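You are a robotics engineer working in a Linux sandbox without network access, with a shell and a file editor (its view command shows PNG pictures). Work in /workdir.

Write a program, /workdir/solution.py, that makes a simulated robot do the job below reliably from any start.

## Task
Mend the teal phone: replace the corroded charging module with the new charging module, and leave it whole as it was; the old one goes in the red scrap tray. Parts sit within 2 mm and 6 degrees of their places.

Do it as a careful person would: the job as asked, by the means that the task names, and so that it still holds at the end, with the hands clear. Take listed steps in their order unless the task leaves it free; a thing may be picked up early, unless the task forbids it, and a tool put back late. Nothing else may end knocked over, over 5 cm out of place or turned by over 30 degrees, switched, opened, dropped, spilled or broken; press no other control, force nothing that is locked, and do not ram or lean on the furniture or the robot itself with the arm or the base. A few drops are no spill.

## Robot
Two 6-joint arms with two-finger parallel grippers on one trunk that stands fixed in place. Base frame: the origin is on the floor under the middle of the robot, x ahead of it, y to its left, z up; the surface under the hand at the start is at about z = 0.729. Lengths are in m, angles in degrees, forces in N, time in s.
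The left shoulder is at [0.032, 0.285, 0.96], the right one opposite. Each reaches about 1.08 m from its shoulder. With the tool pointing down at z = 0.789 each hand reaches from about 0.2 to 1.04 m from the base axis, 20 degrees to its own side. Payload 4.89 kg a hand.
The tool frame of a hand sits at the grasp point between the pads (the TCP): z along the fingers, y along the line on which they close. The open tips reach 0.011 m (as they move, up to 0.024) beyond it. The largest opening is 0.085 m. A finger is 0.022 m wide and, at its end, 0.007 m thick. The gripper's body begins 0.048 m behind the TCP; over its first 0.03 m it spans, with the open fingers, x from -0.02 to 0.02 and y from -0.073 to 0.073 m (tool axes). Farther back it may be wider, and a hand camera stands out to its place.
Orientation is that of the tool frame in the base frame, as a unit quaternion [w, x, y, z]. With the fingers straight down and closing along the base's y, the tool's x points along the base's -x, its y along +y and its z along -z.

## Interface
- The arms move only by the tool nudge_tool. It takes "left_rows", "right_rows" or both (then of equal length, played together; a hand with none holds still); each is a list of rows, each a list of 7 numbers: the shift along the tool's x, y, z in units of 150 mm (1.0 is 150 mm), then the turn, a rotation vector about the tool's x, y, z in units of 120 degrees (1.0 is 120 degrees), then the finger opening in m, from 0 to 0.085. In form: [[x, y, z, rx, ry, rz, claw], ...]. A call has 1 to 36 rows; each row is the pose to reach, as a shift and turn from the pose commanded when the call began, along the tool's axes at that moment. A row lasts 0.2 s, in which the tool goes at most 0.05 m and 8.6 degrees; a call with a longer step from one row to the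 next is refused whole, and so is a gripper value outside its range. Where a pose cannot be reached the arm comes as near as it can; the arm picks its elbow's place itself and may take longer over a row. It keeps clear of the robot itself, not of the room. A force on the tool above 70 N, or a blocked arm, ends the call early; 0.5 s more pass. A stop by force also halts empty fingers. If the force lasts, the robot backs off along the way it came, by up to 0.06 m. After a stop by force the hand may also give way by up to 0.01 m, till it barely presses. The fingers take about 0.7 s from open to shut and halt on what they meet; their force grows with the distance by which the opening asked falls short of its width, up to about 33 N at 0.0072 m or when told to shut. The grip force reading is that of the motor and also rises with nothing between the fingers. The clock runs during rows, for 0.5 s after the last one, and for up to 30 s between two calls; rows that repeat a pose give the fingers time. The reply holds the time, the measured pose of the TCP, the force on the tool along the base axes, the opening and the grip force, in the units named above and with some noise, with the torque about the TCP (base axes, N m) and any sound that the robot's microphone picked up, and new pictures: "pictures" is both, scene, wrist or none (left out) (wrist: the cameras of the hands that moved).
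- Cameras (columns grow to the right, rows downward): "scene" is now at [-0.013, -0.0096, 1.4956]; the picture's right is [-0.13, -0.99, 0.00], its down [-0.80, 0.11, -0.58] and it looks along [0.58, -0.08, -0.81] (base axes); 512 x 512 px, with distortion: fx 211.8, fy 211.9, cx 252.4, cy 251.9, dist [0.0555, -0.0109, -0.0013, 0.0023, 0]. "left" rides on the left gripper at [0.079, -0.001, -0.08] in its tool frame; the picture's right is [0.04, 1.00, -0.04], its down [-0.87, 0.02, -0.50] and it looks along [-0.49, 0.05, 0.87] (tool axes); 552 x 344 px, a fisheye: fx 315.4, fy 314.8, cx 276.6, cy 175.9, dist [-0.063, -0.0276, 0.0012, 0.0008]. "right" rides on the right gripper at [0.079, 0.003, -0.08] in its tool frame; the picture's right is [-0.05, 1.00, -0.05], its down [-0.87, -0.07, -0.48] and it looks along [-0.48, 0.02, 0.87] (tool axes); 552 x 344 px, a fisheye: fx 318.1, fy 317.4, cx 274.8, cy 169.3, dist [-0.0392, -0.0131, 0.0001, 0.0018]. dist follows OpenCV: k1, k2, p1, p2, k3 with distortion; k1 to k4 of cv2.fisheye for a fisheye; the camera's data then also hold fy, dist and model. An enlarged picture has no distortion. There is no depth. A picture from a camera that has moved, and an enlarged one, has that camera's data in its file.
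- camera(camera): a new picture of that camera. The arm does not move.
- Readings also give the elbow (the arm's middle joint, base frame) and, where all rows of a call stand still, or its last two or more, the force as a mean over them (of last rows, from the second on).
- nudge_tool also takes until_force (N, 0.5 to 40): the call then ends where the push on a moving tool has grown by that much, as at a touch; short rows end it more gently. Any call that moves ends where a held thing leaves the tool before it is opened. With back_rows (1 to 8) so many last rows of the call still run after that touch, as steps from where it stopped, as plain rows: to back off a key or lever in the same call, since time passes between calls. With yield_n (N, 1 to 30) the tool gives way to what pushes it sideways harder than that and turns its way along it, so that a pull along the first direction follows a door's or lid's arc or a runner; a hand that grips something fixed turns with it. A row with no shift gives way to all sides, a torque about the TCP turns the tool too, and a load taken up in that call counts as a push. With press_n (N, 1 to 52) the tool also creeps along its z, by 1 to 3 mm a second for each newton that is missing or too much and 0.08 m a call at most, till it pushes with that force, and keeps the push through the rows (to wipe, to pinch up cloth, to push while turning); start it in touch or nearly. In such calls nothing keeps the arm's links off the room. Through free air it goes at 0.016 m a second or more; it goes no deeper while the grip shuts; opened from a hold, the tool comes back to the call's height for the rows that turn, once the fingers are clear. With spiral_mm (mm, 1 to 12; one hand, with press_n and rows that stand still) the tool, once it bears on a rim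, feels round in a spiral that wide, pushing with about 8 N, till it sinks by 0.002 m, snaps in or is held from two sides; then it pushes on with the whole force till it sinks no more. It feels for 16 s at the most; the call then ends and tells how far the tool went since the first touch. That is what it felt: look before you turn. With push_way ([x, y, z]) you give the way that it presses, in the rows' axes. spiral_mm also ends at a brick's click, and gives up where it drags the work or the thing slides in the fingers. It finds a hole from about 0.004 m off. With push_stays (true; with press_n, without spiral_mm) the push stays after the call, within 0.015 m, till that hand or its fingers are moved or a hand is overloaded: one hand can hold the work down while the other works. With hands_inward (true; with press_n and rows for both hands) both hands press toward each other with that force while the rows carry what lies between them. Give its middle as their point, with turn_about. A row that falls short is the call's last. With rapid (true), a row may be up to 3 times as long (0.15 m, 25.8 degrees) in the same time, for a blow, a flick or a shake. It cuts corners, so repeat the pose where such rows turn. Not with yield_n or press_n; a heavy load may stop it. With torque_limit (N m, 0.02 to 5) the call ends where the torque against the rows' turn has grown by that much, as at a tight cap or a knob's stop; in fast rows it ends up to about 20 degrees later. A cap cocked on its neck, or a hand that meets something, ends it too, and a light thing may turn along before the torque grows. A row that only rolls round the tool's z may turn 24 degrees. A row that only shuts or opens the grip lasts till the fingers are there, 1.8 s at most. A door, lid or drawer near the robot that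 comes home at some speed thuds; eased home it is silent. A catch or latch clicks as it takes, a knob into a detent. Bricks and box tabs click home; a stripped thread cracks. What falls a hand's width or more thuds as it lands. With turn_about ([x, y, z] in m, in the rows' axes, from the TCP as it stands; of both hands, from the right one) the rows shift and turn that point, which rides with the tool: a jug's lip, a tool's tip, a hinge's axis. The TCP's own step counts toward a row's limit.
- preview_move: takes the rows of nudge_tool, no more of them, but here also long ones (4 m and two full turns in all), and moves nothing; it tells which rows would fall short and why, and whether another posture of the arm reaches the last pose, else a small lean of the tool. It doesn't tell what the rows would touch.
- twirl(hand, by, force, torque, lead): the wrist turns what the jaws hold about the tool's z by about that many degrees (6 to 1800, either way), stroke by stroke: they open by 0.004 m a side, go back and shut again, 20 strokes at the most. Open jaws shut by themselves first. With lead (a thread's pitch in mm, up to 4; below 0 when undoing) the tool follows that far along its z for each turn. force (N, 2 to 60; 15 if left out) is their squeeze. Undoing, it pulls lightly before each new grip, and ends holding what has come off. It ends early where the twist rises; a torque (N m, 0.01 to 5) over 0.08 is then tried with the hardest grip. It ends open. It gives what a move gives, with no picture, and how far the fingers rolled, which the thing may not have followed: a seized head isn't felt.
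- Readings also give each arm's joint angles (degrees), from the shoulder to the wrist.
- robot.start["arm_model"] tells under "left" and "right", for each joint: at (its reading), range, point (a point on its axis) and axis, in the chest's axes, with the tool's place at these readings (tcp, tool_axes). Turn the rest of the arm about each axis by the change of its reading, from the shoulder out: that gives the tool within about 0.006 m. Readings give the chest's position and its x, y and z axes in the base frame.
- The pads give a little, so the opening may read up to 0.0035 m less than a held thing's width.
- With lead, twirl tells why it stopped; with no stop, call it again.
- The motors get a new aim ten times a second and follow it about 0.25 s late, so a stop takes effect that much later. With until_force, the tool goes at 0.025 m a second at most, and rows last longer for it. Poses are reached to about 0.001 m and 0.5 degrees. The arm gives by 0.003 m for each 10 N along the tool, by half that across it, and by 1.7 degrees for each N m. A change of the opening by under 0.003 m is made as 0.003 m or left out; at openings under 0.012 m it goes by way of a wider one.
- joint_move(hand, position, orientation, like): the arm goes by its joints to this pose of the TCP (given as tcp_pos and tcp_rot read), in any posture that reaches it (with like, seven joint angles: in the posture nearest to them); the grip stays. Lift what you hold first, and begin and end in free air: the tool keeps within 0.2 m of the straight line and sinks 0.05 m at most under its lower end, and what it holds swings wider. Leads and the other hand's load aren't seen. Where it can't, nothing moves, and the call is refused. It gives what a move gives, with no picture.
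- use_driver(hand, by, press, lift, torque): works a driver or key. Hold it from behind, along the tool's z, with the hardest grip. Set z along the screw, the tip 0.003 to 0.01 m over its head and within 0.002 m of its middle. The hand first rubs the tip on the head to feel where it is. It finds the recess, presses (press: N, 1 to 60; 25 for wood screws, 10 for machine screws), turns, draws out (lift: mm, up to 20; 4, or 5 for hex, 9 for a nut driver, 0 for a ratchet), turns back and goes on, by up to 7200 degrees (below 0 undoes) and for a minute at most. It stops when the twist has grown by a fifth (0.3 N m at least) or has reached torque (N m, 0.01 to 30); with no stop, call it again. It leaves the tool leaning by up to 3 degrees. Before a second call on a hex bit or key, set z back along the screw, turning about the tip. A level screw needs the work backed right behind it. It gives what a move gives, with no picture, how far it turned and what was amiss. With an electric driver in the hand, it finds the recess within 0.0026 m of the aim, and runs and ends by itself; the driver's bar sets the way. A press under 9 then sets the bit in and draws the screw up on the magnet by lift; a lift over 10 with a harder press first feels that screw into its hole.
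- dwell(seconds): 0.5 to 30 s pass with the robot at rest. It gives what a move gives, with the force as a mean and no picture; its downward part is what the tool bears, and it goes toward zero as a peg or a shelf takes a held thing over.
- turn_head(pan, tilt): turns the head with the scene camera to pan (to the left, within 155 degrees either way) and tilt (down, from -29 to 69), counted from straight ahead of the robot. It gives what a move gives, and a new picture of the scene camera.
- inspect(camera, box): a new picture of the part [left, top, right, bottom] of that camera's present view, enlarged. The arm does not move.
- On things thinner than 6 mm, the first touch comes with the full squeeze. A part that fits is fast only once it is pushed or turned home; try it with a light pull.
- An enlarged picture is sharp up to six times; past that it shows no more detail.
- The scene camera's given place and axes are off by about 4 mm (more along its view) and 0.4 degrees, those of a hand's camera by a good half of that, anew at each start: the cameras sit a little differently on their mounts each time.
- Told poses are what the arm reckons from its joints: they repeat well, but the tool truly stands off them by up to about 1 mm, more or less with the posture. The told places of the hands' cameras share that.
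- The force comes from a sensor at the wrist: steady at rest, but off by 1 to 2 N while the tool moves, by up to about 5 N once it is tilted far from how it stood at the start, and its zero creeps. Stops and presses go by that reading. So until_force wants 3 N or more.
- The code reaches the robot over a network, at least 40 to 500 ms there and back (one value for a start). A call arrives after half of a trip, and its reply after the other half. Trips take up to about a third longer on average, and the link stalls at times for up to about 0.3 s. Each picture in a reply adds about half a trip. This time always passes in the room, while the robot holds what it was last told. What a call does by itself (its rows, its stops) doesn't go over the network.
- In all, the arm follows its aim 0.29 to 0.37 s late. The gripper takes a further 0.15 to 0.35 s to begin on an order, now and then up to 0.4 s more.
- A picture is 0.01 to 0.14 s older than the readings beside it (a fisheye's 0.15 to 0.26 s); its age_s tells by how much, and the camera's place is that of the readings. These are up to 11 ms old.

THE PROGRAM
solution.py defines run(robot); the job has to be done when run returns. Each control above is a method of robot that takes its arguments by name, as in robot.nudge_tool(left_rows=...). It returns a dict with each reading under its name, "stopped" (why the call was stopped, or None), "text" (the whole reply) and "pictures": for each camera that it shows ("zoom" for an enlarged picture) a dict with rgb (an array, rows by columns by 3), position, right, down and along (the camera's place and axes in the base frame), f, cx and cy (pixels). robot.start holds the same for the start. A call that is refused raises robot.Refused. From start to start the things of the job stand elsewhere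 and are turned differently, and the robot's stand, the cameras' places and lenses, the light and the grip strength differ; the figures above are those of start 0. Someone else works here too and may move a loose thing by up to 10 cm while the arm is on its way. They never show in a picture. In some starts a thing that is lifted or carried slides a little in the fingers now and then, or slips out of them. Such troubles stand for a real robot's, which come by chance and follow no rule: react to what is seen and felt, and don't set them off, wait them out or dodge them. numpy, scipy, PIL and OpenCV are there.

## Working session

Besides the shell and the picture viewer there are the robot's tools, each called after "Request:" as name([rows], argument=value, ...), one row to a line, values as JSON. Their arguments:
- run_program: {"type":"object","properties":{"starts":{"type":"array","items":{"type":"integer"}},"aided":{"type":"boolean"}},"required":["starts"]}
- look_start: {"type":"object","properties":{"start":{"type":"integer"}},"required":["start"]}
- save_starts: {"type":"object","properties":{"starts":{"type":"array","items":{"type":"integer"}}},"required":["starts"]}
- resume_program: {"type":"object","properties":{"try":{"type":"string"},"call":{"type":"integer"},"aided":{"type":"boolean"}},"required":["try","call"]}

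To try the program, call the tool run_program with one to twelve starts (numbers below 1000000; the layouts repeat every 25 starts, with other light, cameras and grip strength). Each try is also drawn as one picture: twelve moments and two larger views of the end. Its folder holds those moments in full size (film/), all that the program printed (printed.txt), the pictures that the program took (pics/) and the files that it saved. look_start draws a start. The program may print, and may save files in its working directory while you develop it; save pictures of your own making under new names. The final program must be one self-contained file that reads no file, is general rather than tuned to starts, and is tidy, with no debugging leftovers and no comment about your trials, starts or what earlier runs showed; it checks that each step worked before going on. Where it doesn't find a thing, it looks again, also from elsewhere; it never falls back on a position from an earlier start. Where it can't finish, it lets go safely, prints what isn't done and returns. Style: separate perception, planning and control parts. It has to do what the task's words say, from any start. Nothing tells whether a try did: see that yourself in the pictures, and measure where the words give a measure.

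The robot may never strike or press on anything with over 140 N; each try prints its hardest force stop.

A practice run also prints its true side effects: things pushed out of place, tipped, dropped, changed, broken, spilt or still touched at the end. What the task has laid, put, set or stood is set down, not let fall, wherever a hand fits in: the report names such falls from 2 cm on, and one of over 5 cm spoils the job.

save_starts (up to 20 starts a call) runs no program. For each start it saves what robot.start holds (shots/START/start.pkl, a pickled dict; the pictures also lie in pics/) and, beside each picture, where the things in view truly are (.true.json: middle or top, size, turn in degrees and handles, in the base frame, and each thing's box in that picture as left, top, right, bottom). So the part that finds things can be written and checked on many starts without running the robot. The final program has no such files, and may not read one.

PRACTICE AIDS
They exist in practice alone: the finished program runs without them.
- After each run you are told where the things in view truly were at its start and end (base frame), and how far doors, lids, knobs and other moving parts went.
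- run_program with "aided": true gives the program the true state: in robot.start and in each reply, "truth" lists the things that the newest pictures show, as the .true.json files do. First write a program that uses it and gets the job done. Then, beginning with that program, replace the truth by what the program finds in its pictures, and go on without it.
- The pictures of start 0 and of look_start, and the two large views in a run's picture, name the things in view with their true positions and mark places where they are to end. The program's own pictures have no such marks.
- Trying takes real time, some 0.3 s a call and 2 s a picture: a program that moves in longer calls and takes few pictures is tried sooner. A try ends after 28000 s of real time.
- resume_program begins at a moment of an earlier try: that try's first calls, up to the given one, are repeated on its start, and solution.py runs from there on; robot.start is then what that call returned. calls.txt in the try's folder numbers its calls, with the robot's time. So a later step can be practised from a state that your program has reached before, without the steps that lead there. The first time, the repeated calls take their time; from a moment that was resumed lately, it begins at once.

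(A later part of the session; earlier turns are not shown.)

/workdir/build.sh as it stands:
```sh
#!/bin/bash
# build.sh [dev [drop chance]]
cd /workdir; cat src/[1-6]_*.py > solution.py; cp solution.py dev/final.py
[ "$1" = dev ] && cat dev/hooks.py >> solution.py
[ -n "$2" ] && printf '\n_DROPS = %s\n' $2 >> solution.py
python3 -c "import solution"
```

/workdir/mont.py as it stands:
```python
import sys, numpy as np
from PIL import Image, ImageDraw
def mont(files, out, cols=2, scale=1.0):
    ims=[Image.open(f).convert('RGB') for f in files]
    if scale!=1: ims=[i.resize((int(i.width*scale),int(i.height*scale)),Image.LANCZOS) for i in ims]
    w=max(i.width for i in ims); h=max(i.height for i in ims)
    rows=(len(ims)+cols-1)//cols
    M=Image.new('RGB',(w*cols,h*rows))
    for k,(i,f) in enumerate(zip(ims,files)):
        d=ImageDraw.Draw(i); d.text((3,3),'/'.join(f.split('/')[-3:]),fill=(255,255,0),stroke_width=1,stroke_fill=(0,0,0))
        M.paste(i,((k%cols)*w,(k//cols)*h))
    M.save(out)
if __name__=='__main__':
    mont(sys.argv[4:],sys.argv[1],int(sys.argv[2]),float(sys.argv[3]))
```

```bash
cd /workdir && ./build.sh; grep -v "fit \|search" runs/056_start16/log.txt | grep -n "did not close on the new" -B12 -A28 | cut -c1-180; grep "fit new" runs/056_start16/log.txt | awk '{print}' | sed -n 30,32p | cut -c1-170; grep "survey\|hand \|touch_off" runs/056_start16/log.txt
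```

```text
168-130 255.8     mvL   tip (-233.2 264.5 414.0 | -11.7 0.2 0.2) err [-1.2  0.5 -0.9] w 12.1/12.0 g 0 f [ 0.3 -0.6 -0.6] 
169-131 255.8   newcomer new module 29 None None
170-132 257.7     mvL   tip (-233.2 264.5 413.8 | -11.6 0.2 0.2) err [-1.2  0.5 -0.7] w 12.1/12.0 g 0 f [ 0.5 -1.  -0.6] 
171-133 257.7  -seek new module
172-134 264.4     mvL   tip (-88.5 -92.1 102.0 | -0.1 -0.1 -0.0) err [-0.39  0.56 -1.07] w 85.1/85.0 g 0 f [ 0.1 -0.7  0.8] 
173-136 268.7     mvL   tip (-62.0 -93.0 26.0 | -6.4 -0.1 0.1) err [-0.36  0.22 -0.28] w 58.3/58.4 g 0 f [-0.1 -0.4  0.4] 
174-137 268.7  -grasp new module
175-138 271.6     mvL   tip (-62.0 -93.0 23.9 | -6.9 -0.1 0.1) err [-0.14  0.76 -0.38] w 47.2/47.4 g 0 f [-0.1 -1.   0. ] 
176-139 274.1     mvL F tip (-61.5 -92.5 -4.6 | -6.9 -0.1 0.1) err [-0.44  0.16 -0.55] w 47.2/47.4 g 0 f [0.7 0.6 0.7] 
177-140 276.1     mvL F tip (-61.6 -92.8 -9.7 | -6.9 -0.1 -0.1) err [-0.44  0.36 -1.75] w 47.5/47.4 g 0 f [-0.2 -0.5  4. ] 
178-141 277.9     mvL   tip (-61.6 -92.6 -10.1 | -6.9 -0.1 -0.2) err [-0.44  0.16 -2.35] w 41.2/40.4 g 2 f [-0.3  0.6  4.2] 
179-142 280.4     mvL   tip (-61.6 -92.6 -12.3 | -7.0 -0.1 -0.3) err [-0.34  0.06 -0.55] w 38.3/37.4 g 0 f [ 0.  -0.1  0.8] 
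180:142 280.4 PRINT Trying again: the fingers did not close on the new module
181-142 280.4  -let_go
182-143 282.0     mvL   tip (-61.6 -92.5 -11.6 | -7.0 -0.1 -0.3) err [-0.34  0.06 -0.55] w 43.2/43.3 g 0 f [ 0.  -0.2  0.6] 
183-144 283.4     mvL   tip (-61.8 -92.5 8.8 | -7.0 -0.2 -0.4) err [ 0.2 -0.  -0.4] w 43.2/43.3 g 0 f [ 0.1 -0.6  0.3] 
184-144 283.4 == put_in new module
185-145 284.4     mvL   tip (-61.1 -92.7 38.2 | -7.0 -0.2 -0.4) err [-0.5   0.   -0.26] w 43.2/43.3 g 0 f [-0.7 -0.6  0.2] 
186-146 289.4     mvL   tip (0.3 24.4 80.9 | 84.6 0.4 0.1) err [-0.45  0.4  -0.16] w 12.4/12.0 g 0 f [ 0.2 -1.   0.3] 
187-147 289.4   screws 33 4 4
188-147 289.4   follow (0.0 -0.0 0.0 | 0.0 0.0 0.0) 0.00
189-148 293.1     mvL   tip (-62.0 -92.3 22.4 | 83.0 -0.2 0.2) err [-0.04  0.06  0.02] w 39.2/39.3 g 0 f [0.1 0.8 0.6] 
190-149 293.1  -hunt new module
191-149 293.1  -seek new module
192-150 296.4     mvL   tip (-61.1 -131.8 111.4 | 90.2 -0.1 0.1) err [-0.81 -0.63 -0.15] w 85.1/85.0 g 0 f [-0.3  0.4 -0.3] 
193-152 300.8     mvL   tip (-62.8 -100.4 22.0 | 83.0 -0.1 0.1) err [-0.07 -0.16  0.42] w 39.2/39.3 g 0 f [ 0.2 -0.7  1.1] 
194-153 300.8  -grasp new module
195-154 303.6     mvL   tip (-62.8 -100.4 20.9 | 83.0 -0.1 0.1) err [-0.44 -0.04  0.32] w 27.2/27.3 g 0 f [-0.1 -0.8  0.8] 
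196-155 306.0     mvL F tip (-63.4 -100.5 -6.0 | 83.0 -0.1 0.1) err [ 0.06  0.16 -0.41] w 27.2/27.3 g 0 f [ 0.1 -0.4  0.4] 
197-156 307.2     mvL   tip (-63.3 -100.4 -4.7 | 83.0 -0.1 0.1) err [ 0.06  0.06 -0.3 ] w 27.2/27.3 g 0 f [ 0.4 -0.7  0.7] 
198-157 309.6     mvL F tip (-63.2 -100.2 -13.8 | 83.0 -0.1 0.1) err [-0.04 -0.14 -0.51] w 27.2/27.3 g 0 f [ 0.3 -0.6  0.1] 
199-158 311.4     mvL   tip (-62.9 -100.4 -13.6 | 83.0 0.4 -0.1) err [-0.34 -0.24 -0.91] w 22.3/21.3 g 2 f [1.4 0.1 1.6] 
200-159 313.2     mvL   tip (-62.8 -100.4 -13.5 | 83.0 0.4 -0.1) err [-0.44 -0.24 -1.01] w 22.3/18.3 g 20 f [ 0.4 -0.3  2.7] 
201-159 313.2   hold Hold(width=23.0, depth=2.9, at=(0, 0), yaw=90, play=4, tight=True, lean=0)
202-160 314.6     mvL   tip (-63.2 -100.4 -6.3 | 83.0 0.4 -0.1) err [-0.04 -0.14 -0.21] w 22.3/18.3 g 19 f [ 0.2 -0.1  0.2] 
203-160 314.6  -carry
204-161 317.3     mvL   tip (-52.9 -0.0 16.2 | 89.9 0.6 -0.2) err [-0.06 -0.04  0.04] w 22.3/18.3 g 19 f [-0.2 -0.5  0.6] 
205-162 317.3   slide new module None
206-162 317.3 PRINT Trying again: the new module has shifted in the fingers
207-162 317.3  -let_go
208-163 319.0     mvL   tip (-53.0 -0.0 16.1 | 90.0 0.7 -0.3) err [ 0.1 -0.   0.1] w 22.3/18.3 g 19 f [ 0.1 -0.5  0.6] 
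137 268.7   fit new module [31, 32] score 0.70 seat (-10.2 -92.7 -12.1 | -6.7 2.1 -0.2) chg (-1.1 -0.4 2.4 | 0.3 0.8 10.0) 
137 268.7   fit new module [32] score 0.92 seat (-8.5 -92.3 -14.8 | -6.8 0.7 -0.4) chg (1.8 0.6 -2.7 | -0.2 -1.4 -0.3) 
149 293.1   fit new module [34] score 0.31 seat (-8.9 -92.2 -15.0 | -6.8 -0.2 -0.3) chg (-0.4 -0.0 -0.2 | 0.0 -0.2 -0.3) 
  6   9.4   hand left phone 0.732 tray 0.876 span 0.800
 11  19.4   survey 4 (723.5 93.0 773.3 | 11.4 0.0 0.0) scale 0.9737 cam (0.0 -0.0 0.0 | 0.1 0.1 -0.1) miss 0.014
 13  25.8   survey 7 (722.3 97.4 769.8 | 11.4 0.0 0.0) scale 0.9960 cam (1.2 2.8 1.1 | 0.0 0.1 -0.2) miss 0.022
 15  29.6   survey 9 (722.4 97.6 765.4 | 11.9 0.0 0.0) scale 1.0201 cam (0.5 1.8 0.6 | -0.4 0.4 -0.2) miss 0.053
 17  32.5   survey 11 (722.3 97.6 765.9 | 11.6 0.0 0.0) scale 1.0137 cam (2.5 3.3 1.3 | -0.2 -0.2 0.3) miss 0.070
 21  42.5   touch_off -3.31 None
```

```bash
cd /workdir && cat dev/pic.py; grep "fit new" runs/056_start16/log.txt | sed -n 26,31p | cut -c1-170; grep "fit new" runs/056_start16/log.txt | grep "^153" | cut -c1-170; python3 dev/pic.py 3 1 056_start16:31 056_start16:32 056_start16:34 056_start16:36 056_start16:37 056_start16:38;  grep -h "touch_off" runs/05[126]*/log.txt | awk '{print $4}' | sort -n | tr '\n' ' '
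```

```text
"""pic.py cols scale run:id ... -> /tmp/o.png"""
import sys,glob; sys.path.insert(0,'/workdir')
from mont import mont
fs=[]
for a in sys.argv[3:]:
    r,i=a.split(':'); z=sorted(glob.glob('/workdir/runs/%s/pics/*zoom.png'%r),key=lambda f:int(f.split('/')[-1].split('_')[0])); fs.append(z[int(i)-1])
mont(fs,'/tmp/o.png',int(sys.argv[1]),float(sys.argv[2]))
137 268.7   fit new module [31, 32] score 0.71 seat (-10.2 -92.7 -12.1 | -6.6 2.1 -0.2) chg (-1.1 -0.0 2.4 | 0.1 0.8 0.0) 
137 268.7   fit new module [31, 32] score 0.69 seat (-10.1 -92.7 -12.1 | -6.6 2.2 -0.1) chg (-1.4 -0.0 2.2 | 0.2 -9.0 0.1) 
137 268.7   fit new module [31, 32] score 0.72 seat (-10.2 -92.7 -12.0 | -6.7 2.0 -0.2) chg (-0.7 -0.0 2.6 | 0.1 10.8 0.0) 
137 268.7   fit new module [31, 32] score 0.72 seat (-10.3 -92.7 -12.0 | -6.6 2.1 -0.1) chg (-1.1 0.4 2.5 | 0.0 0.9 -9.9) 
137 268.7   fit new module [31, 32] score 0.70 seat (-10.2 -92.7 -12.1 | -6.7 2.1 -0.2) chg (-1.1 -0.4 2.4 | 0.3 0.8 10.0) 
137 268.7   fit new module [32] score 0.92 seat (-8.5 -92.3 -14.8 | -6.8 0.7 -0.4) chg (1.8 0.6 -2.7 | -0.2 -1.4 -0.3) 
153 300.8   fit new module [35, 36] score 0.67 seat (-9.6 -99.5 -18.9 | -7.1 -5.5 0.9) chg (-0.5 1.0 -1.3 | -0.2 -5.0 0.6) 
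153 300.8   fit new module [35, 36] score 0.60 seat (-9.3 -99.8 -18.8 | -7.2 -0.9 2.4) chg (-0.0 0.7 -1.3 | -0.4 -10.4 2.1) 
153 300.8   fit new module [35, 36] score 0.69 seat (-9.5 -99.4 -18.9 | -7.0 -5.2 0.2) chg (-0.7 1.0 -1.3 | -0.1 5.3 -0.1) 
153 300.8   fit new module [35, 36] score 0.67 seat (-9.5 -99.5 -18.8 | -7.6 -4.4 4.6) chg (-0.4 0.7 -1.4 | 0.0 -3.9 -5.7) 
153 300.8   fit new module [35, 36] score 0.69 seat (-9.4 -99.2 -18.8 | -6.9 -3.3 -1.6) chg (-0.4 1.5 -1.1 | -0.5 -2.8 8.1) 
153 300.8   fit new module [36] score 0.97 seat (-9.7 -100.4 -15.6 | -6.8 -0.4 -0.5) chg (0.0 -1.3 3.2 | 0.1 2.9 1.1) 
-5.48 -3.31 -2.45 -2.05 -1.77 -1.57 -1.33 -1.26 -0.84 -0.82 -0.50 -0.38 0.08 0.17 0.49 0.57 0.69 0.90 1.25 1.50 1.74 1.79 2.47 2.60 2.86 3.38 3.53 3.78 
```

View /tmp/o.png

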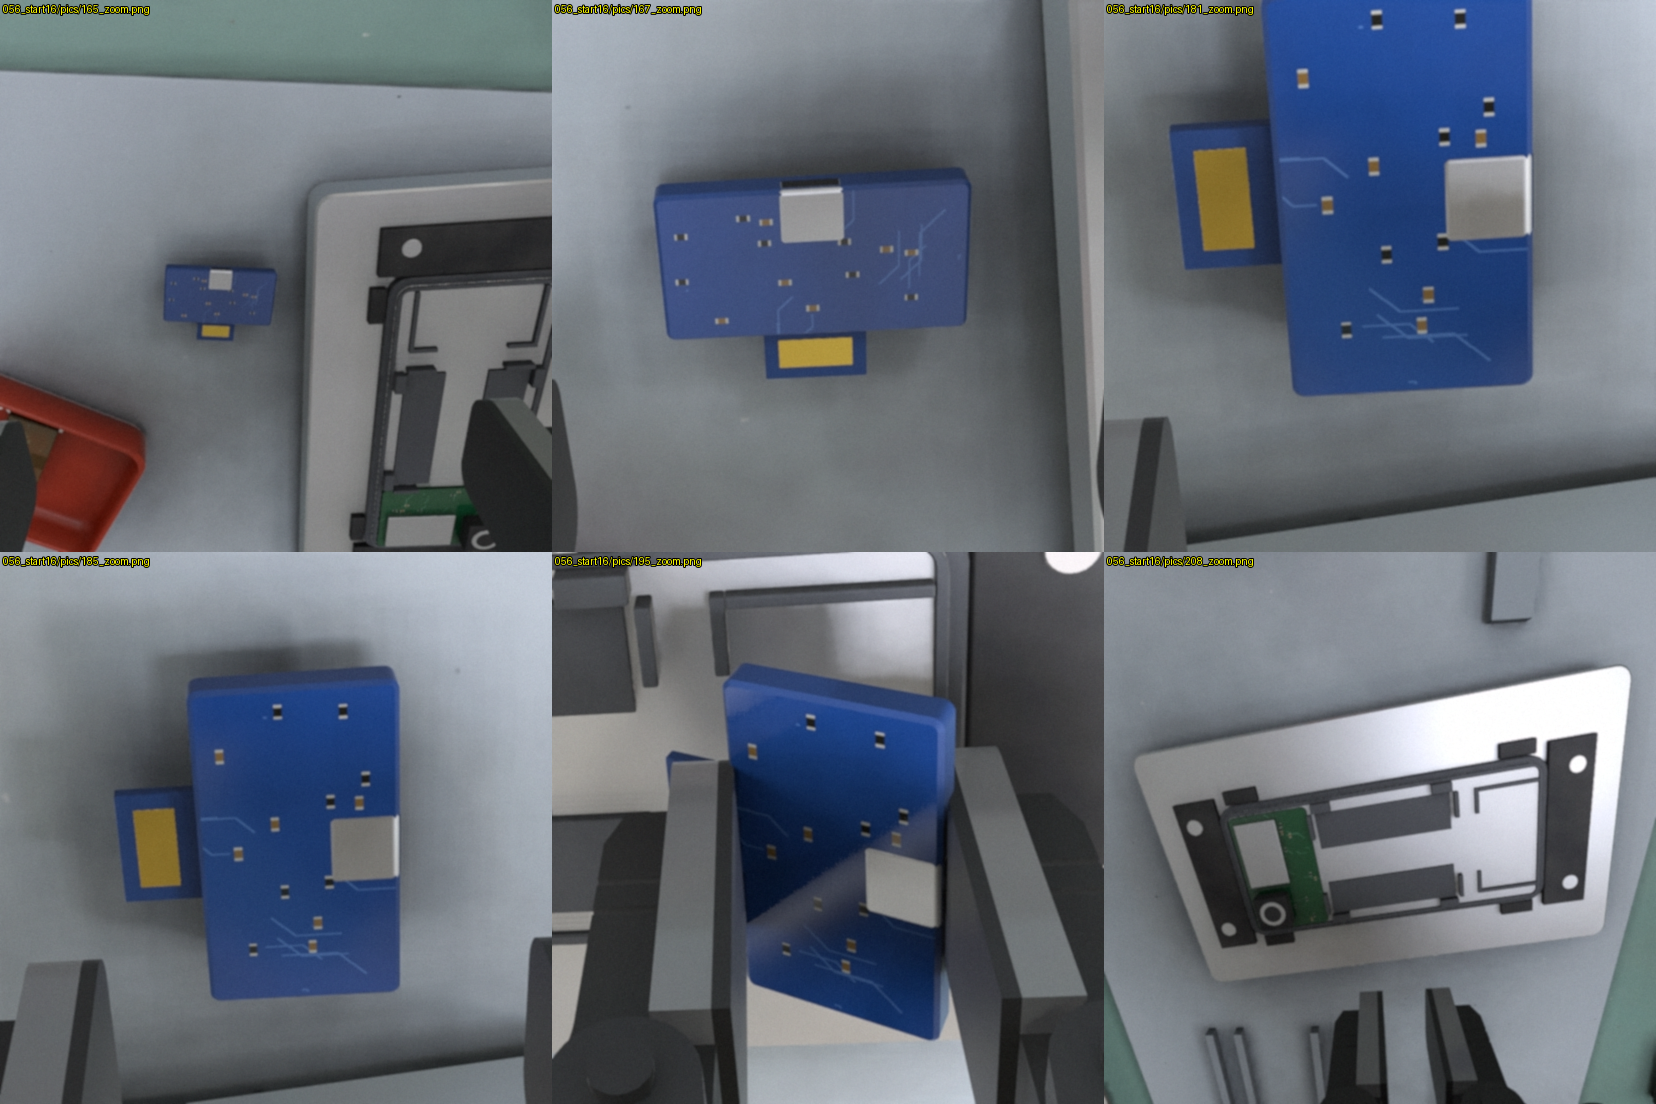

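```bash
cd /workdir && grep "survey\|hand \|touch_off" runs/056_start42/log.txt | tail -2; grep -v "search" runs/056_start42/log.txt | grep -n "do not get down beside the corr" -B18 -A52 | cut -c1-150
```

```text
 17  37.6   survey 12 (614.8 78.8 747.2 | 11.8 0.0 0.0) scale 0.8935 cam (1.6 1.0 0.6 | -0.2 -0.1 0.0) miss 0.030
 21  47.4   touch_off 3.78 None
140-101 224.4   follow (0.0 -0.0 0.0 | -0.0 0.0 0.0) 0.00
141-102 228.3     mvL   tip (-46.9 -0.0 28.6 | 90.0 0.0 0.0) err [-0.24 -0.03  0.13] w 36.4/36.6 g 0 f [ 0.6 -0.3  0.6] 
142-103 228.3   fit corroded module [22] score 0.92 seat (0.3 1.4 -1.4 | -0.2 0.3 0.2) chg (0.3 1.4 -1.4 | -0.2 0.3 0.2) 
143-103 228.3  -grasp corroded module
144-104 231.8     mvL   tip (-46.5 1.1 18.7 | 90.0 0.0 0.0) err [-0.4   0.22 -0.14] w 24.5/24.6 g 0 f [ 0.2 -0.7  0.6] 
145-105 233.6     mvL F tip (-46.7 1.3 7.0 | 90.0 0.0 0.0) err [-0.2   0.12  0.29] w 24.5/24.6 g 0 f [-0.2 -0.5  1. ] 
146-106 235.0     mvL   tip (-46.8 0.8 7.7 | 90.0 0.0 0.0) err [-0.2   0.62  0.3 ] w 24.5/24.6 g 0 f [ 0.1 -0.4  1. ] 
147-107 237.0     mvL F tip (-46.5 1.1 3.1 | 90.0 0.0 0.0) err [-0.4   0.22  0.  ] w 24.5/24.6 g 0 f [ 0.7 -1.8 -0.6] : the force on the tool changed 
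148-108 238.8     mvL F tip (-46.9 1.0 2.7 | 90.0 0.0 0.0) err [0.   0.42 0.  ] w 24.5/24.6 g 1 f [ 0.9 -1.1  1.4] : the force on the tool changed by 
149-109 240.4     mvL   tip (-47.1 1.6 5.2 | 90.0 0.0 0.0) err [0.12 0.7  0.19] w 24.5/24.6 g 0 f [-0.2 -0.7  0.4] 
150-110 242.1     mvL F tip (-47.1 1.7 3.7 | 90.0 0.0 0.0) err [0.12 0.6  0.  ] w 24.5/24.6 g 0 f [-0.3 -1.3  1.8] : the force on the tool changed by 
151-111 243.6     mvL F tip (-47.0 1.7 3.6 | 90.0 0.0 0.0) err [0.02 0.6  0.  ] w 24.5/24.6 g 0 f [-0.3 -1.   1.9] : the force on the tool changed by 
152-112 245.2     mvL   tip (-47.6 0.3 5.0 | 90.0 0.0 0.0) err [0.68 0.34 0.39] w 24.5/24.6 g 0 f [ 0.5 -0.6  0.4] 
153-113 246.9     mvL F tip (-46.8 0.4 2.7 | 90.0 0.0 0.0) err [-0.12  0.14  0.  ] w 23.9/24.6 g 0 f [-0.5 -0.6  1.5] : the force on the tool changed 
154-114 248.4     mvL F tip (-46.8 0.3 2.8 | 90.0 0.0 0.0) err [-0.12  0.24 -0.  ] w 24.5/24.6 g 0 f [ 0.  -0.7  1.1] : the force on the tool changed 
155-115 250.0     mvL   tip (-46.9 0.4 5.1 | 90.0 0.0 0.0) err [-0.1   1.02  0.29] w 24.5/24.6 g 0 f [ 0.4 -0.3  0.4] 
156-116 251.7     mvL F tip (-46.6 0.6 3.0 | 90.0 0.0 0.0) err [-0.4   0.72  0.  ] w 24.5/24.6 g 0 f [ 0.1 -0.2  1.2] : the force on the tool changed 
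157-117 253.2     mvL F tip (-46.6 0.6 3.0 | 90.0 0.0 0.0) err [-0.4   0.72  0.  ] w 24.5/24.6 g 0 f [ 0.  -0.5  1.4] : the force on the tool changed 
158:117 253.2 PRINT Trying again: the fingers do not get down beside the corroded module
159-117 253.2  -let_go
160-118 254.8     mvL   tip (-46.6 0.6 3.0 | 90.0 0.0 0.0) err [-0.4   0.72  0.  ] w 24.5/24.6 g 0 f [ 0.3 -0.1  1. ] 
161-119 256.5     mvL   tip (-46.9 0.5 22.6 | 90.0 0.0 0.0) err [0.3 0.2 0.4] w 24.5/24.6 g 0 f [ 0.1 -0.1 -0.9] 
162-119 256.5 == scrap corroded module
163-120 257.7     mvL   tip (-46.8 0.5 35.8 | 90.0 0.0 0.0) err [0.2  0.2  0.27] w 24.5/24.6 g 0 f [ 0.  -0.5  0.6] 
164-121 260.9     mvL   tip (-0.5 24.9 80.4 | 85.5 0.1 -0.1) err [0.46 0.14 0.27] w 12.4/12.0 g 0 f [ 0.  -0.9 -0.1] 
165-122 260.9   screws 23 4 4
166-122 260.9   follow (0.0 -0.0 0.0 | -0.0 0.0 0.0) 0.00
167-123 266.5     mvL   tip (-46.6 0.5 27.9 | -0.0 -0.0 -0.0) err [-0.4   0.82  0.34] w 53.3/53.3 g 0 f [-0.1 -0.8  0.4] 
168-124 266.5   fit corroded module [24] score 0.97 seat (0.4 0.7 -1.0 | -0.6 -0.9 0.0) chg (0.1 -0.7 0.5 | -0.4 -0.9 0.0) 
169-124 266.5  -grasp corroded module
170-125 269.8     mvL   tip (-47.8 -0.2 20.0 | -0.0 -0.0 -0.0) err [ 0.56  0.37 -0.04] w 40.0/40.3 g 0 f [ 0.3 -0.2  0.4] 
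171-126 271.6     mvL F tip (-47.2 -0.2 8.6 | -0.0 -0.0 -0.0) err [-0.04  0.17  0.37] w 40.0/40.3 g 0 f [ 0.2 -0.5  0.9] 
172-127 273.8     mvL F tip (-47.0 -0.0 2.8 | -0.0 -0.0 -0.0) err [-0.14 -0.03 -0.23] w 40.0/40.3 g 0 f [-0.2 -0.4  1.6] 
173-128 276.6     mvL   tip (-46.7 0.3 3.9 | -0.0 -0.0 0.5) err [0. 0. 0.] w 36.4/35.3 g 0 f [-0.5  0.   2.4] : the held thing left the tool; the comm
174-129 278.2     mvL   tip (-46.7 0.2 3.9 | -0.0 -0.0 -0.0) err [-0.44 -0.33 -1.73] w 36.7/35.3 g 1 f [-0.5  0.   4.9] 
175-130 280.2     mvL   tip (-46.7 -0.1 5.0 | -0.1 -0.2 0.1) err [-0.44  0.07 -3.23] w 32.8/32.3 g 0 f [ 1.  -0.5  8.4] 
176-130 280.2 PRINT Trying again: the fingers did not close on the corroded module
177-130 280.2  -let_go
178-131 281.8     mvL   tip (-46.8 -0.1 5.0 | -0.0 -0.2 0.1) err [-0.34  0.07 -3.23] w 32.8/32.3 g 0 f [ 0.7 -0.4  8.3] 
179-132 283.4     mvL   tip (-47.1 0.2 25.0 | -0.0 -0.1 0.1) err [ 0.3 -0.2  0. ] w 32.8/32.3 g 0 f [ 0.3 -0.4 -0.3] 
180-132 283.4 == scrap corroded module
181-133 284.6     mvL   tip (-47.3 -0.1 36.8 | -0.0 -0.1 0.1) err [ 0.5   0.1  -0.13] w 32.8/32.3 g 0 f [ 0.2 -0.3  0.1] 
182-134 289.5     mvL   tip (-0.3 24.7 80.3 | 84.7 0.0 0.0) err [0.26 0.34 0.37] w 11.5/12.0 g 0 f [-0.6 -0.4  0.3] 
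183-135 289.5   screws 25 4 4
184-135 289.5   follow (0.3 0.3 -0.0 | -0.3 0.0 0.0) -0.27
185-136 293.2     mvL   tip (-46.8 0.2 28.9 | 90.0 -0.0 0.2) err [-0.39 -0.27 -0.07] w 36.7/36.6 g 0 f [ 0.2 -0.5  0.7] 
186-137 293.2   fit corroded module [26] score 0.93 seat (0.2 0.9 -1.7 | 0.0 0.3 0.2) chg (0.2 0.9 -1.7 | 0.0 0.3 0.2) 
187-137 293.2  -grasp corroded module
188-138 296.7     mvL   tip (-47.9 0.4 18.9 | 90.0 -0.0 0.2) err [ 0.71 -0.27 -0.34] w 24.8/24.6 g 0 f [-0.3 -0.7  0.6] 
189-139 298.5     mvL F tip (-46.5 0.1 8.8 | 90.0 -0.1 0.1) err [-0.69 -0.17 -0.07] w 24.8/24.6 g 0 f [ 0.4 -0.5  1.4] 
190-140 299.9     mvL   tip (-46.7 -0.0 9.8 | 90.0 -0.0 0.2) err [-0.49 -0.07  0.  ] w 24.8/24.6 g 0 f [0.4 0.  0.6] 
191-141 302.2     mvL F tip (-46.6 0.1 2.8 | 90.0 -0.1 0.1) err [-0.59 -0.17  0.  ] w 24.8/24.6 g 0 f [ 0.  -0.2  1.7] : the force on the tool changed
192-142 303.7     mvL F tip (-46.6 0.1 2.8 | 90.0 -0.1 0.1) err [-0.59 -0.17  0.  ] w 24.8/24.6 g 0 f [ 0.  -0.3  1.4] : the force on the tool changed
193-143 305.5     mvL   tip (-47.2 0.1 2.9 | 90.0 -0.1 0.2) err [-0.09 -0.07 -0.3 ] w 20.3/18.6 g 18 f [-2.8 -0.1  1.3] 
194-144 307.2     mvL   tip (-47.2 0.1 2.9 | 90.0 -0.1 0.2) err [-0.09 -0.07 -0.3 ] w 20.3/15.6 g 18 f [-3.   0.2  1.5] 
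195-144 307.2   hold Hold(width=23.0, depth=2.9, at=(0, 0), yaw=90, play=4, tight=True, lean=0)
196-145 309.6     mvL   tip (-46.6 -0.2 18.2 | 90.0 -0.0 0.2) err [-0.69  0.03  0.4 ] w 20.3/15.6 g 18 f [-0.3 -0.6 -0.3] heard: pop 
197-145 309.6  -carry
198-146 316.0     mvL   tip (-11.2 -249.0 15.1 | -91.5 -0.0 0.2) err [-0.19 -0.36  0.31] w 20.3/15.6 g 18 f [-0.3 -0.1 -0.2] 
199-147 316.0   tray 27 score 0.63 (650.8 -161.2 741.1 | 0.0 0.0 0.0) [None, None]
200-148 316.0   fit corroded module [28] score 0.95 seat (36.0 -249.1 12.3 | 178.7 0.0 0.1) chg (-0.1 0.2 0.1 | 0.2 0.1 0.2) 
201-148 316.0   slide corroded module (-0.1 0.2 0.1 | 0.2 0.1 0.2)
202-148 316.0  -lower
203-149 318.6     mvL   tip (-12.2 -243.1 14.6 | -101.3 -0.0 0.2) err [-0.12  0.15  0.69] w 20.3/15.6 g 18 f [ 0.  -0.9  0.2] 
204-150 321.4     mvL F tip (-12.0 -243.3 -10.1 | -101.3 -0.0 0.2) err [-0.32  0.25  0.37] w 20.3/15.6 g 19 f [-0.2 -1.   1.4] 
205-151 323.6     mvL F tip (-12.1 -243.2 -12.5 | -101.3 -0.0 0.2) err [-0.22  0.15  0.  ] w 20.3/15.6 g 19 f [ 0.  -0.9  1.3] : the force on the tool
206-152 325.1     mvL F tip (-12.1 -243.3 -12.5 | -101.3 -0.0 0.2) err [-0.22  0.25  0.  ] w 20.3/15.6 g 18 f [-0.1 -0.3  1.2] : the force on the tool
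207-152 325.1   rest 1.2
208-153 327.0     mvL   tip (-12.1 -243.2 -12.3 | -101.8 0.0 0.2) err [-0.22  0.15  0.  ] w 24.8/24.6 g 0 f [-0.1 -0.4  0.9] 
209-154 328.6     mvL   tip (-12.1 -243.4 18.5 | -101.8 0.0 0.2) err [-0.22  0.35  0.06] w 24.8/24.6 g 0 f [-0.3 -1.2  0.3] 
210-155 331.4     mvL   tip (-12.2 -243.3 19.5 | -101.3 -0.0 0.0) err [0.12 0.06 0.06] w 36.7/36.6 g 0 f [-0.1 -0.8  0.3] 
```

```bash
cd /workdir && cat dev/best.sh; grep -n "PRINT\|== " runs/056_start47/log.txt | cut -c1-120; for r in runs/05[16]_*; do echo -n "$r "; grep -B1 -m1 "\-grasp new module" $r/log.txt | head -1 | cut -c30-100; done
```

```text
#!/bin/bash
# best.sh run from to [cols]: log lines, of the fits of a call only the best; no moves
awk -v a=$2 -v b=$3 '$1>=a && $1<=b' /workdir/runs/$1/log.txt | python3 -c "
import sys,re
b=None
def fl():
    global b
    if b: print(b[2][:${4:-170}])
    b=None
for l in sys.stdin:
    l=re.sub(' +',' ',l.strip()); w=l.split()
    if len(w)<3 or w[2].startswith('mv'): continue
    if w[2] in('fit','search'):
        k=(w[0],w[2],re.search(r'[\[ ]\d[\d, ]*\]? score',l).group()); s=float(l.split('score ')[1].split()[0])
        if b and b[0]!=k: fl()
        if not b or s>b[1]: b=(k,s,l)
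    else: fl(); print(l[:${4:-170}])
fl()"
46: 23  48.4 == take_out back cover
72: 41  85.3 == take_out battery
99: 60 121.5 == take_out speaker box
126: 79 156.7 == take_out link strip
153: 98 191.9 == scrap corroded module
189:125 234.0 == put_in new module
364:161 311.2 PRINT Trying again: the new module is not to be seen
366:161 311.2 == put_in new module
452:201 385.7 == put_in link strip
481:222 422.1 PRINT Trying again: the link strip does not lie in its seat
483:222 422.1 == put_in link strip
502:236 447.5 == put_in speaker box
545:268 500.2 == put_in battery
588:300 553.8 == put_in back cover
668:334 610.6 == scrap corroded module
673:338 617.7 PRINT The phone is mended and the corroded module lies in the scrap tray.
runs/051_start112 1] score 0.94 seat (-25.7 -112.6 -14.6 | -10.4 0.4 -0.0) chg (-0.0 0.0 
runs/051_start114 1] score 0.93 seat (-55.5 -124.0 -13.0 | -27.5 0.3 0.0) chg (0.1 0.0 0.
runs/051_start136 1] score 0.94 seat (44.6 -131.8 -12.8 | 12.4 0.3 -0.1) chg (0.5 0.1 -0.
runs/051_start137 0] score 0.95 seat (-25.8 -112.2 -14.4 | -10.5 0.1 -0.1) chg (-0.3 0.1 
runs/051_start139 3] score 0.95 seat (-55.6 -124.4 -12.8 | -27.5 0.3 -0.0) chg (-0.1 -0.1
runs/051_start154 1] score 0.95 seat (-41.8 -121.4 -13.7 | -19.8 0.2 -0.1) chg (-0.2 0.0 
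runs/051_start156 1] score 0.94 seat (-4.7 -107.7 -14.6 | -27.4 0.4 -0.0) chg (0.1 -0.0 -
runs/051_start157 8] score 0.95 seat (16.3 -118.1 -14.3 | 9.6 0.3 -0.0) chg (0.5 0.1 -0.8
runs/051_start158 1] score 0.95 seat (-53.9 -89.8 -14.1 | -13.3 0.5 0.1) chg (0.2 -0.0 -0
runs/051_start213 3] score 0.95 seat (31.2 -140.4 -12.0 | 8.6 0.1 -0.1) chg (-0.4 -0.0 0.
runs/056_start16 2] score 0.92 seat (-8.5 -92.3 -14.8 | -6.8 0.7 -0.4) chg (1.8 0.6 -2.7
runs/056_start40 3] score 0.95 seat (18.2 -153.8 -12.9 | -9.2 0.4 0.2) chg (0.7 -0.1 -1.
runs/056_start41 1] score 0.95 seat (-8.1 -92.8 -14.9 | -6.7 0.2 -0.0) chg (-0.5 0.1 0.6
runs/056_start42 5] score 0.95 seat (-12.6 -121.1 -12.1 | -14.6 0.3 0.0) chg (0.0 0.1 0.
runs/056_start43 1] score 0.90 seat (-40.4 -125.1 -14.7 | 147.7 0.2 -0.1) chg (-0.1 0.1 
runs/056_start44 1] score 0.98 seat (-10.1 -145.5 -12.8 | 154.2 0.0 -0.2) chg (-0.1 -0.0
runs/056_start45 1] score 0.95 seat (-0.2 -105.3 -15.3 | 0.2 0.2 -0.0) chg (0.0 0.0 -0.3
runs/056_start46 1] score 0.95 seat (1.5 -112.7 -14.5 | -1.1 0.1 -0.1) chg (-0.4 0.1 0.4
runs/056_start47 0] score 0.97 seat (-5.1 -101.0 -13.1 | 167.9 0.3 -0.3) chg (0.5 0.4 1.
runs/056_start48 5] score 0.94 seat (5.5 -149.6 -14.8 | -24.1 0.2 -0.0) chg (-0.1 0.1 0.
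runs/056_start49 1] score 0.95 seat (24.0 -124.5 -13.8 | 13.3 0.1 0.1) chg (-0.4 0.0 0.2
runs/056_start66 1] score 0.97 seat (-8.2 -93.1 -14.8 | -6.7 0.3 -0.1) chg (0.2 0.0 -0.2
```

```bash
cd /workdir && dev/best.sh 056_start47 125 170 130; awk '$1>=204 && $1<=236' runs/056_start47/log.txt | cut -c1-160; grep "survey\|touch_off" runs/056_start42/log.txt
```

```text
125 234.0 tray 27 score 0.76 (716.4 -139.1 755.2 | -55.0 0.0 0.0) [None, None]
125 234.0 == put_in new module
127 238.7 screws 28 4 4
127 238.7 follow (0.0 0.0 0.0 | 0.0 0.0 0.0) 0.00
127 238.7 -hunt new module
129 243.9 newcomer new module 29 None None
131 245.7 search new module 30 score 0.65 (618.7 -31.5 749.8 | 175.0 0.0 0.0)
131 245.7 -seek new module
133 251.7 search new module 31 score 0.73 (610.1 -30.5 753.7 | 175.0 0.0 0.0)
133 251.7 fit new module [31] score 0.98 seat (-4.8 -101.1 -13.3 | 167.9 0.2 -0.2) chg (8.9 2.6 15.3 | 0.5 0.2 -0.2)
135 259.7 fit new module [31, 32] score 0.46 seat (-7.6 -101.6 -8.0 | 167.6 -3.8 0.5) chg (-0.8 -0.4 -1.3 | 0.4 0.8 -0.6)
135 259.7 fit new module [32] score 0.23 seat (-10.3 -99.9 -12.0 | 167.5 -4.5 -1.4) chg (2.7 -1.1 -4.2 | -0.1 -0.8 -1.9)
137 265.8 search new module 33 score 0.18 (462.1 -95.7 749.8 | 10.0 0.0 0.0)
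139 267.7 search new module 34 score 0.17 (670.0 214.9 749.8 | 5.0 0.0 0.0)
141 269.6 search new module 35 score 0.14 (451.4 159.2 749.8 | 10.0 0.0 0.0)
143 271.5 search new module 36 score 0.13 (568.1 -228.0 749.8 | 95.0 0.0 0.0)
145 273.4 search new module 37 score 0.09 (520.6 -193.8 749.8 | -175.0 0.0 0.0)
147 275.4 search new module 38 score 0.18 (573.8 352.1 749.8 | 5.0 0.0 0.0)
149 277.2 search new module 39 score 0.13 (505.6 418.5 749.8 | 95.0 0.0 0.0)
149 277.2 -seek new module
151 282.5 search new module 40 score 0.17 (464.8 -95.6 742.8 | 10.0 0.0 0.0)
151 282.5 fit new module [40] score 0.37 seat (-157.4 -146.3 -24.9 | 0.3 5.0 0.3) chg (-2.2 -0.2 3.7 | -2.1 5.0 0.3)
153 287.1 fit new module [40, 41] score 0.36 seat (-157.1 -146.2 -25.4 | 0.3 5.0 0.4) chg (0.4 0.0 -0.6 | 0.0 -0.1 0.1)
153 287.1 fit new module [41] score 0.35 seat (-157.0 -146.2 -25.8 | 0.1 4.7 0.1) chg (0.1 0.1 -0.3 | -0.2 -0.3 -0.3)
153 287.1 -seek new module
155 292.8 search new module 42 score 0.13 (572.5 352.2 742.8 | -175.0 0.0 0.0)
155 292.8 fit new module [42] score 0.32 seat (10.0 284.4 -30.3 | -178.9 23.9 6.3) chg (0.0 -0.4 -0.0 | 0.6 -0.1 1.2)
157 299.1 fit new module [42, 43] score 0.21 seat (10.1 282.4 -28.8 | 179.4 24.0 2.1) chg (-0.6 3.1 2.1 | -1.8 10.9 -4.3)
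157 299.1 fit new module [43] score 0.11 seat (10.0 280.3 -28.9 | 178.5 23.7 0.8) chg (0.1 2.1 -0.1 | -0.8 -0.3 -0.9)
157 299.1 -seek new module
159 306.7 search new module 44 score 0.15 (667.7 214.2 742.8 | 5.0 0.0 0.0)
159 306.7 fit new module [44] score 0.37 seat (137.1 133.5 -7.2 | -1.5 7.4 0.6) chg (1.1 -0.2 -0.9 | 0.2 -0.3 -9.8)
161 311.2 fit new module [44, 45] score 0.36 seat (143.8 132.8 -15.1 | -1.5 5.6 0.7) chg (7.7 -0.5 -6.9 | 0.0 -1.8 0.1)
161 311.2 fit new module [45] score 0.37 seat (144.2 132.8 -15.6 | -1.5 7.5 0.6) chg (0.4 -0.0 -0.4 | -0.2 1.7 -0.2)
161 311.2 PRINT Trying again: the new module is not to be seen
161 311.2 -let_go
161 311.2 == put_in new module
164 317.0 screws 46 4 4
164 317.0 follow (0.0 0.0 0.0 | 0.0 0.0 0.0) 0.00
164 317.0 -hunt new module
166 322.2 newcomer new module 47 None None
168 323.9 search new module 48 score 0.65 (618.7 -31.5 749.8 | 175.0 0.0 0.0)
168 323.9 -seek new module
170 330.2 search new module 49 score 0.71 (609.6 -29.1 753.7 | 175.0 0.0 0.0)
170 330.2 fit new module [49] score 0.87 seat (-4.5 -100.9 -13.8 | 167.7 0.3 -0.3) chg (-4.4 -4.2 -7.3 | 0.4 20.3 -0.2)
204 391.1   screws 53 4 4
204 391.1   follow (0.0 0.0 0.0 | 0.0 0.0 0.0) 0.00
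205 395.9     mv   tip (-184.5 -247.6 19.7 | 0.1 0.1 0.2) err [ 1.44 -0.69  0.52] w 30.0/30.1 g 0 f [ 0.4  0.3 -0.2] 
206 395.9   fit link strip [54] score 0.96 seat (-211.6 -248.3 -29.4 | 0.0 -0.6 -0.0) chg (0.2 0.3 0.1 | -0.0 -0.3 -0.1) 
206 395.9  -grasp link strip
207 397.9     mv   tip (-183.4 -247.8 20.5 | -0.4 0.1 0.2) err [ 0.58 -0.33 -0.78] w 20.7/21.1 g 0 f [ 0.2 -0.2 -0.2] 
208 400.8     mv F tip (-182.9 -248.1 -17.2 | -0.1 0.2 -0.2) err [-0.02 -0.33 -0.19] w 20.7/21.1 g 0 f [0.  0.4 0.1] 
209 402.6     mv F tip (-182.8 -247.9 -24.6 | -0.1 0.2 -0.2) err [-0.12 -0.53  0.01] w 20.7/21.1 g 0 f [0.4 0.3 0.4] 
210 404.6     mv   tip (-182.8 -247.9 -24.7 | -0.1 0.2 -0.2) err [-0.12 -0.53 -0.09] w 14.0/12.1 g 19 f [0.3 0.3 0. ] 
211 405.8     mv   tip (-182.8 -248.0 -24.7 | -0.1 0.2 -0.2) err [-0.12 -0.43 -0.09] w 14.0/9.1 g 18 f [0.  0.3 0.9] 
211 405.8   hold Hold(width=14.7, depth=4.2, at=(31, 0), yaw=0.0, play=7.0, tight=False, lean=0)
212 407.1     mv   tip (-183.5 -248.0 -16.5 | -0.1 0.2 -0.2) err [ 0.58 -0.33 -0.29] w 14.0/9.1 g 18 f [0.5 0.4 0. ] 
212 407.1  -carry
213 411.6     mv   tip (28.6 -0.1 16.9 | -0.1 0.4 -0.3) err [0.2  0.39 1.14] w 14.0/9.1 g 18 f [-0.3  0.  -0.3] 
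214 411.6   fit link strip [55] score 0.86 seat (-1.1 -0.2 9.9 | 0.1 -4.8 -0.2) chg (-0.8 0.2 -2.4 | 0.1 -4.9 -0.1) 
214 411.6   slide link strip (-0.8 0.2 -2.4 | 0.1 -4.9 -0.1)
214 411.6  -lower
215 412.6     mv   tip (29.3 0.0 17.4 | -0.5 5.4 -0.4) err [ 0.04 -0.05  0.28] w 14.0/9.1 g 18 f [ 0.3 -0.3 -0.2] 
216 414.1     mv F tip (28.9 -0.3 8.9 | -0.5 5.4 -0.4) err [0.34 0.35 0.77] w 14.0/9.1 g 18 f [-0.6 -0.1  0.1] 
217 415.8     mv F tip (28.9 -0.2 6.8 | -0.5 5.5 -0.3) err [0.34 0.25 0.  ] w 14.0/9.1 g 19 f [-0.6  0.2  0.6] ): the force on the tool changed by as muc
218 417.0     mv F tip (29.0 -0.1 6.8 | -0.5 5.5 -0.3) err [0.24 0.15 0.  ] w 14.0/9.1 g 18 f [-0.7  0.3  0.5] ): the force on the tool changed by as muc
218 417.0   rest 1.1
219 418.5     mv   tip (29.0 -0.1 7.1 | -0.5 5.4 -0.4) err [ 0.34  0.15 -0.1 ] w 19.9/20.1 g 0 f [0.  0.2 0.3] 
220 419.6     mv   tip (29.8 -0.2 19.5 | -0.5 5.4 -0.4) err [-0.46  0.15  0.32] w 19.9/20.1 g 0 f [ 0.1  0.2 -0.6] 
221 422.1     mv   tip (28.1 -0.3 32.7 | -0.4 0.2 0.2) err [ 0.33  0.33 -0.04] w 30.0/30.1 g 0 f [ 0.   0.3 -0.2] 
222 422.1   fit link strip [56] score 0.92 seat (-0.3 0.0 2.3 | -0.6 0.7 0.1) chg (0.1 -0.0 -0.3 | -0.2 0.3 0.3) 
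222 422.1 PRINT Trying again: the link strip does not lie in its seat
222 422.1  -let_go
222 422.1 == put_in link strip
223 423.1     mv   tip (29.2 -0.4 36.2 | -0.4 0.2 0.2) err [-0.9   0.2   0.22] w 30.0/30.1 g 0 f [ 0.1 -0.3 -0.1] 
224 427.9     mv   tip (0.8 25.2 80.2 | 85.0 0.2 0.0) err [-0.78 -0.38  0.52] w 12.1/12.0 g 0 f [ 0.4  0.  -0.1] 
225 427.9   screws 57 4 4
225 427.9   follow (0.0 0.0 0.0 | 0.0 0.0 0.0) 0.00
226 432.6     mv   tip (28.8 -0.6 32.5 | -0.5 -0.0 -0.0) err [-0.35  0.24  0.09] w 30.0/30.1 g 0 f [ 0.7 -0.2  0.1] 
227 432.6   fit link strip [58] score 0.93 seat (-0.1 -0.1 2.2 | -0.6 0.6 0.1) chg (0.2 -0.1 -0.1 | -0.0 0.6 0.1) 
227 432.6  -press_home link strip
228 435.9     mv   tip (-0.7 0.1 8.6 | -0.1 -0.0 -0.0) err [-0.11 -0.08  0.1 ] w 0.0/0.0 g 24 f [ 0.1 -0.1  0.5] 
229 438.4     mv F tip (-0.3 0.1 3.5 | -0.1 -0.0 -0.0) err [-0.49 -0.16  0.  ] w 0.0/0.0 g 22 f [0.4 0.  1.2] d): the force on the tool changed by as mu
230 439.8     mv F tip (-0.3 0.1 3.5 | -0.1 -0.0 -0.0) err [-0.49 -0.16  0.  ] w 0.0/0.0 g 22 f [ 0.1 -0.2  1.1] ): the force on the tool changed by as muc
230 439.8   proud 0.8
231 440.9     mv   tip (-0.3 0.2 3.3 | -0.1 -0.1 -0.0) err [-0.49 -0.26 -1.8 ] w 0.0/0.0 g 22 f [-0.4 -0.5  3.8] 
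232 442.2     mv   tip (-0.7 0.2 2.4 | -0.1 -0.1 -0.0) err [-0.17 -0.21 -2.9 ] w 0.0/0.0 g 23 f [-1.  -1.   6.2] heard: snap 
233 443.7     mv   tip (-0.9 0.3 5.6 | -0.1 -0.0 -0.0) err [ 0.11 -0.26 -0.1 ] w 0.0/0.0 g 24 f [ 0.3 -0.3 -0.3] 
234 445.3     mv F tip (-0.6 0.1 2.4 | -0.1 -0.0 -0.0) err [-0.2  -0.17  0.  ] w 0.0/0.0 g 22 f [0.6 0.3 0.5] ): the force on the tool changed by as muc
235 446.6     mv F tip (-0.6 0.1 2.4 | -0.1 -0.0 -0.0) err [-0.2  -0.17  0.  ] w 0.0/0.0 g 22 f [ 0.6 -0.1  0.5] ): the force on the tool changed by as muc
235 446.6   proud -0.3
236 447.5     mv   tip (-0.8 0.2 19.5 | -0.1 -0.1 -0.0) err [-0.01 -0.18  0.32] w 0.0/0.0 g 24 f [-0.1  0.  -0.4] 
236 447.5 == put_in speaker box
 11  22.8   survey 4 (616.6 82.3 729.6 | 11.6 0.0 0.0) scale 0.9727 cam (0.0 0.0 0.0 | -0.1 -0.2 -0.0) miss 0.018
 13  29.8   survey 8 (614.8 78.8 748.0 | 11.6 0.0 0.0) scale 0.8887 cam (1.3 1.0 0.8 | -0.1 -0.1 -0.1) miss 0.025
 15  34.2   survey 10 (614.8 78.8 747.2 | 11.8 0.0 0.0) scale 0.8938 cam (1.5 0.9 0.5 | -0.2 -0.1 -0.0) miss 0.043
 17  37.6   survey 12 (614.8 78.8 747.2 | 11.8 0.0 0.0) scale 0.8935 cam (1.6 1.0 0.6 | -0.2 -0.1 0.0) miss 0.030
 21  47.4   touch_off 3.78 None
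```

```bash
cd /workdir && python3 dev/pic.py 3 0.8 056_start47:31 056_start47:32 056_start47:50 056_start42:22 056_start42:24 056_start42:26; awk '$1>=132 && $1<=135' runs/056_start47/log.txt | grep mv | cut -c1-150;  awk '$1>=169 && $1<=172' runs/056_start47/log.txt | grep mv | cut -c1-150; echo; for r in runs/05[126]_*; do echo -n "${r:5} $(grep survey $r/log.txt | tail -1 | grep -o 'scale [0-9.]*') $(grep -m1 '  hand' $r/log.txt | awk '{print $4}') "; grep -m1 "fit corroded" $r/log.txt | grep -o "seat ([^|]*" | tr '\n' ' '; grep -m1 -B1 "hold Hold(width=23.0, depth=2.9" $r/log.txt | head -1 | grep -o "tip ([^|]*"; done
```

```text
132 251.7     mv   tip (-83.8 -102.7 102.0 | -0.1 0.2 0.1) err [-0.97 -0.23  0.39] w 85.0/85.0 g 0 f [ 0.1 -0.2  0. ] 
134 259.7     mv   tip (-56.5 -101.6 24.2 | 167.2 0.0 0.0) err [-0.74 -0.29 -0.08] w 56.6/56.0 g 0 f [-0.3  0.4  0.6] 
169 330.2     mv   tip (-72.1 -131.1 102.3 | 44.8 0.1 -0.1) err [-0.9  -0.11  0.09] w 85.0/85.0 g 0 f [ 0.1 -0.4  0.6] 
171 334.3     mv   tip (-54.5 -101.4 24.8 | 32.6 -0.0 0.1) err [-0.86  0.3  -0.68] w 56.6/56.0 g 0 f [ 0.1 -0.1  0.5] 

051_start112 scale 0.9892 left seat (-0.0 0.0 0.0  tip (-52.4 0.1 3.3 
051_start114 scale 0.9252 left seat (0.1 0.5 -0.1  tip (-48.9 -0.3 3.2 
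051_start136 scale 0.9290 left seat (-0.2 -0.4 0.9  tip (-49.0 0.5 3.1 
051_start137 scale 0.9896 left seat (-0.2 -0.2 0.2  tip (-52.3 0.1 3.1 
051_start139 scale 0.9258 left seat (-0.5 -0.5 0.8  tip (-48.8 -0.3 2.8 
051_start154 scale 0.9688 right seat (-0.1 -0.3 0.5  tip (-51.0 -0.3 3.3 
051_start156 scale 1.0234 right seat (-0.4 -0.2 0.3  tip (-54.5 -0.1 3.3 
051_start157 scale 0.9842 right seat (0.2 -0.4 0.3  tip (-51.8 -0.0 3.0 
051_start158 scale 0.9769 right seat (-0.2 0.2 0.0  tip (-51.7 0.4 3.1 
051_start213 scale 0.9029 left seat (-0.6 -0.7 1.1  tip (-47.8 -0.5 2.8 
052_start161 scale 0.9253 left seat (0.1 -0.4 0.3  tip (-48.8 0.2 3.1 
052_start162 scale 0.9900 left seat (0.1 0.2 0.4  tip (-52.3 -0.2 3.5 
052_start164 scale 0.9250 left seat (-0.1 -0.4 0.4  tip (-48.5 0.0 3.0 
052_start186 scale 0.9265 left seat (-0.6 -0.2 0.3  tip (-49.3 -0.5 3.3 
052_start187 scale 0.9923 left seat (0.3 -0.3 0.3  tip (-52.3 -0.2 3.3 
052_start238 scale 0.9008 left seat (0.3 -0.5 0.4  tip (-47.4 0.3 3.1 
056_start16 scale 1.0137 left seat (-1.1 0.7 0.1  tip (-54.0 -0.3 3.6 
056_start40 scale 0.9145 left seat (-0.6 0.0 0.4  tip (-48.6 -0.2 3.3 
056_start41 scale 1.0112 left seat (0.0 -0.5 0.6  tip (-53.5 0.3 3.5 
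056_start42 scale 0.8935 left seat (0.3 1.4 -1.4  tip (-47.2 0.1 2.9 
056_start43 scale 0.9982 right seat (-0.2 -0.3 0.1  tip (-52.7 -0.1 3.5 
056_start44 scale 0.9307 left seat (-0.1 -0.2 0.4  tip (-49.2 -0.2 3.1 
056_start45 scale 1.0279 right seat (0.1 -0.3 0.3  tip (-54.3 0.0 3.4 
056_start46 scale 0.9915 right seat (-0.2 -0.8 0.7  tip (-52.3 0.1 3.0 
056_start47 scale 0.9565 right seat (0.1 -0.1 0.1  tip (-50.4 0.2 3.2 
056_start48 scale 0.9971 right seat (-0.5 -0.5 0.3  tip (-52.9 -0.0 3.2 
056_start49 scale 0.9786 left seat (0.1 -0.1 0.4  tip (-51.8 -0.4 3.2 
056_start66 scale 1.0113 left seat (-0.4 -0.5 0.5  tip (-53.7 -0.5 3.5 
```

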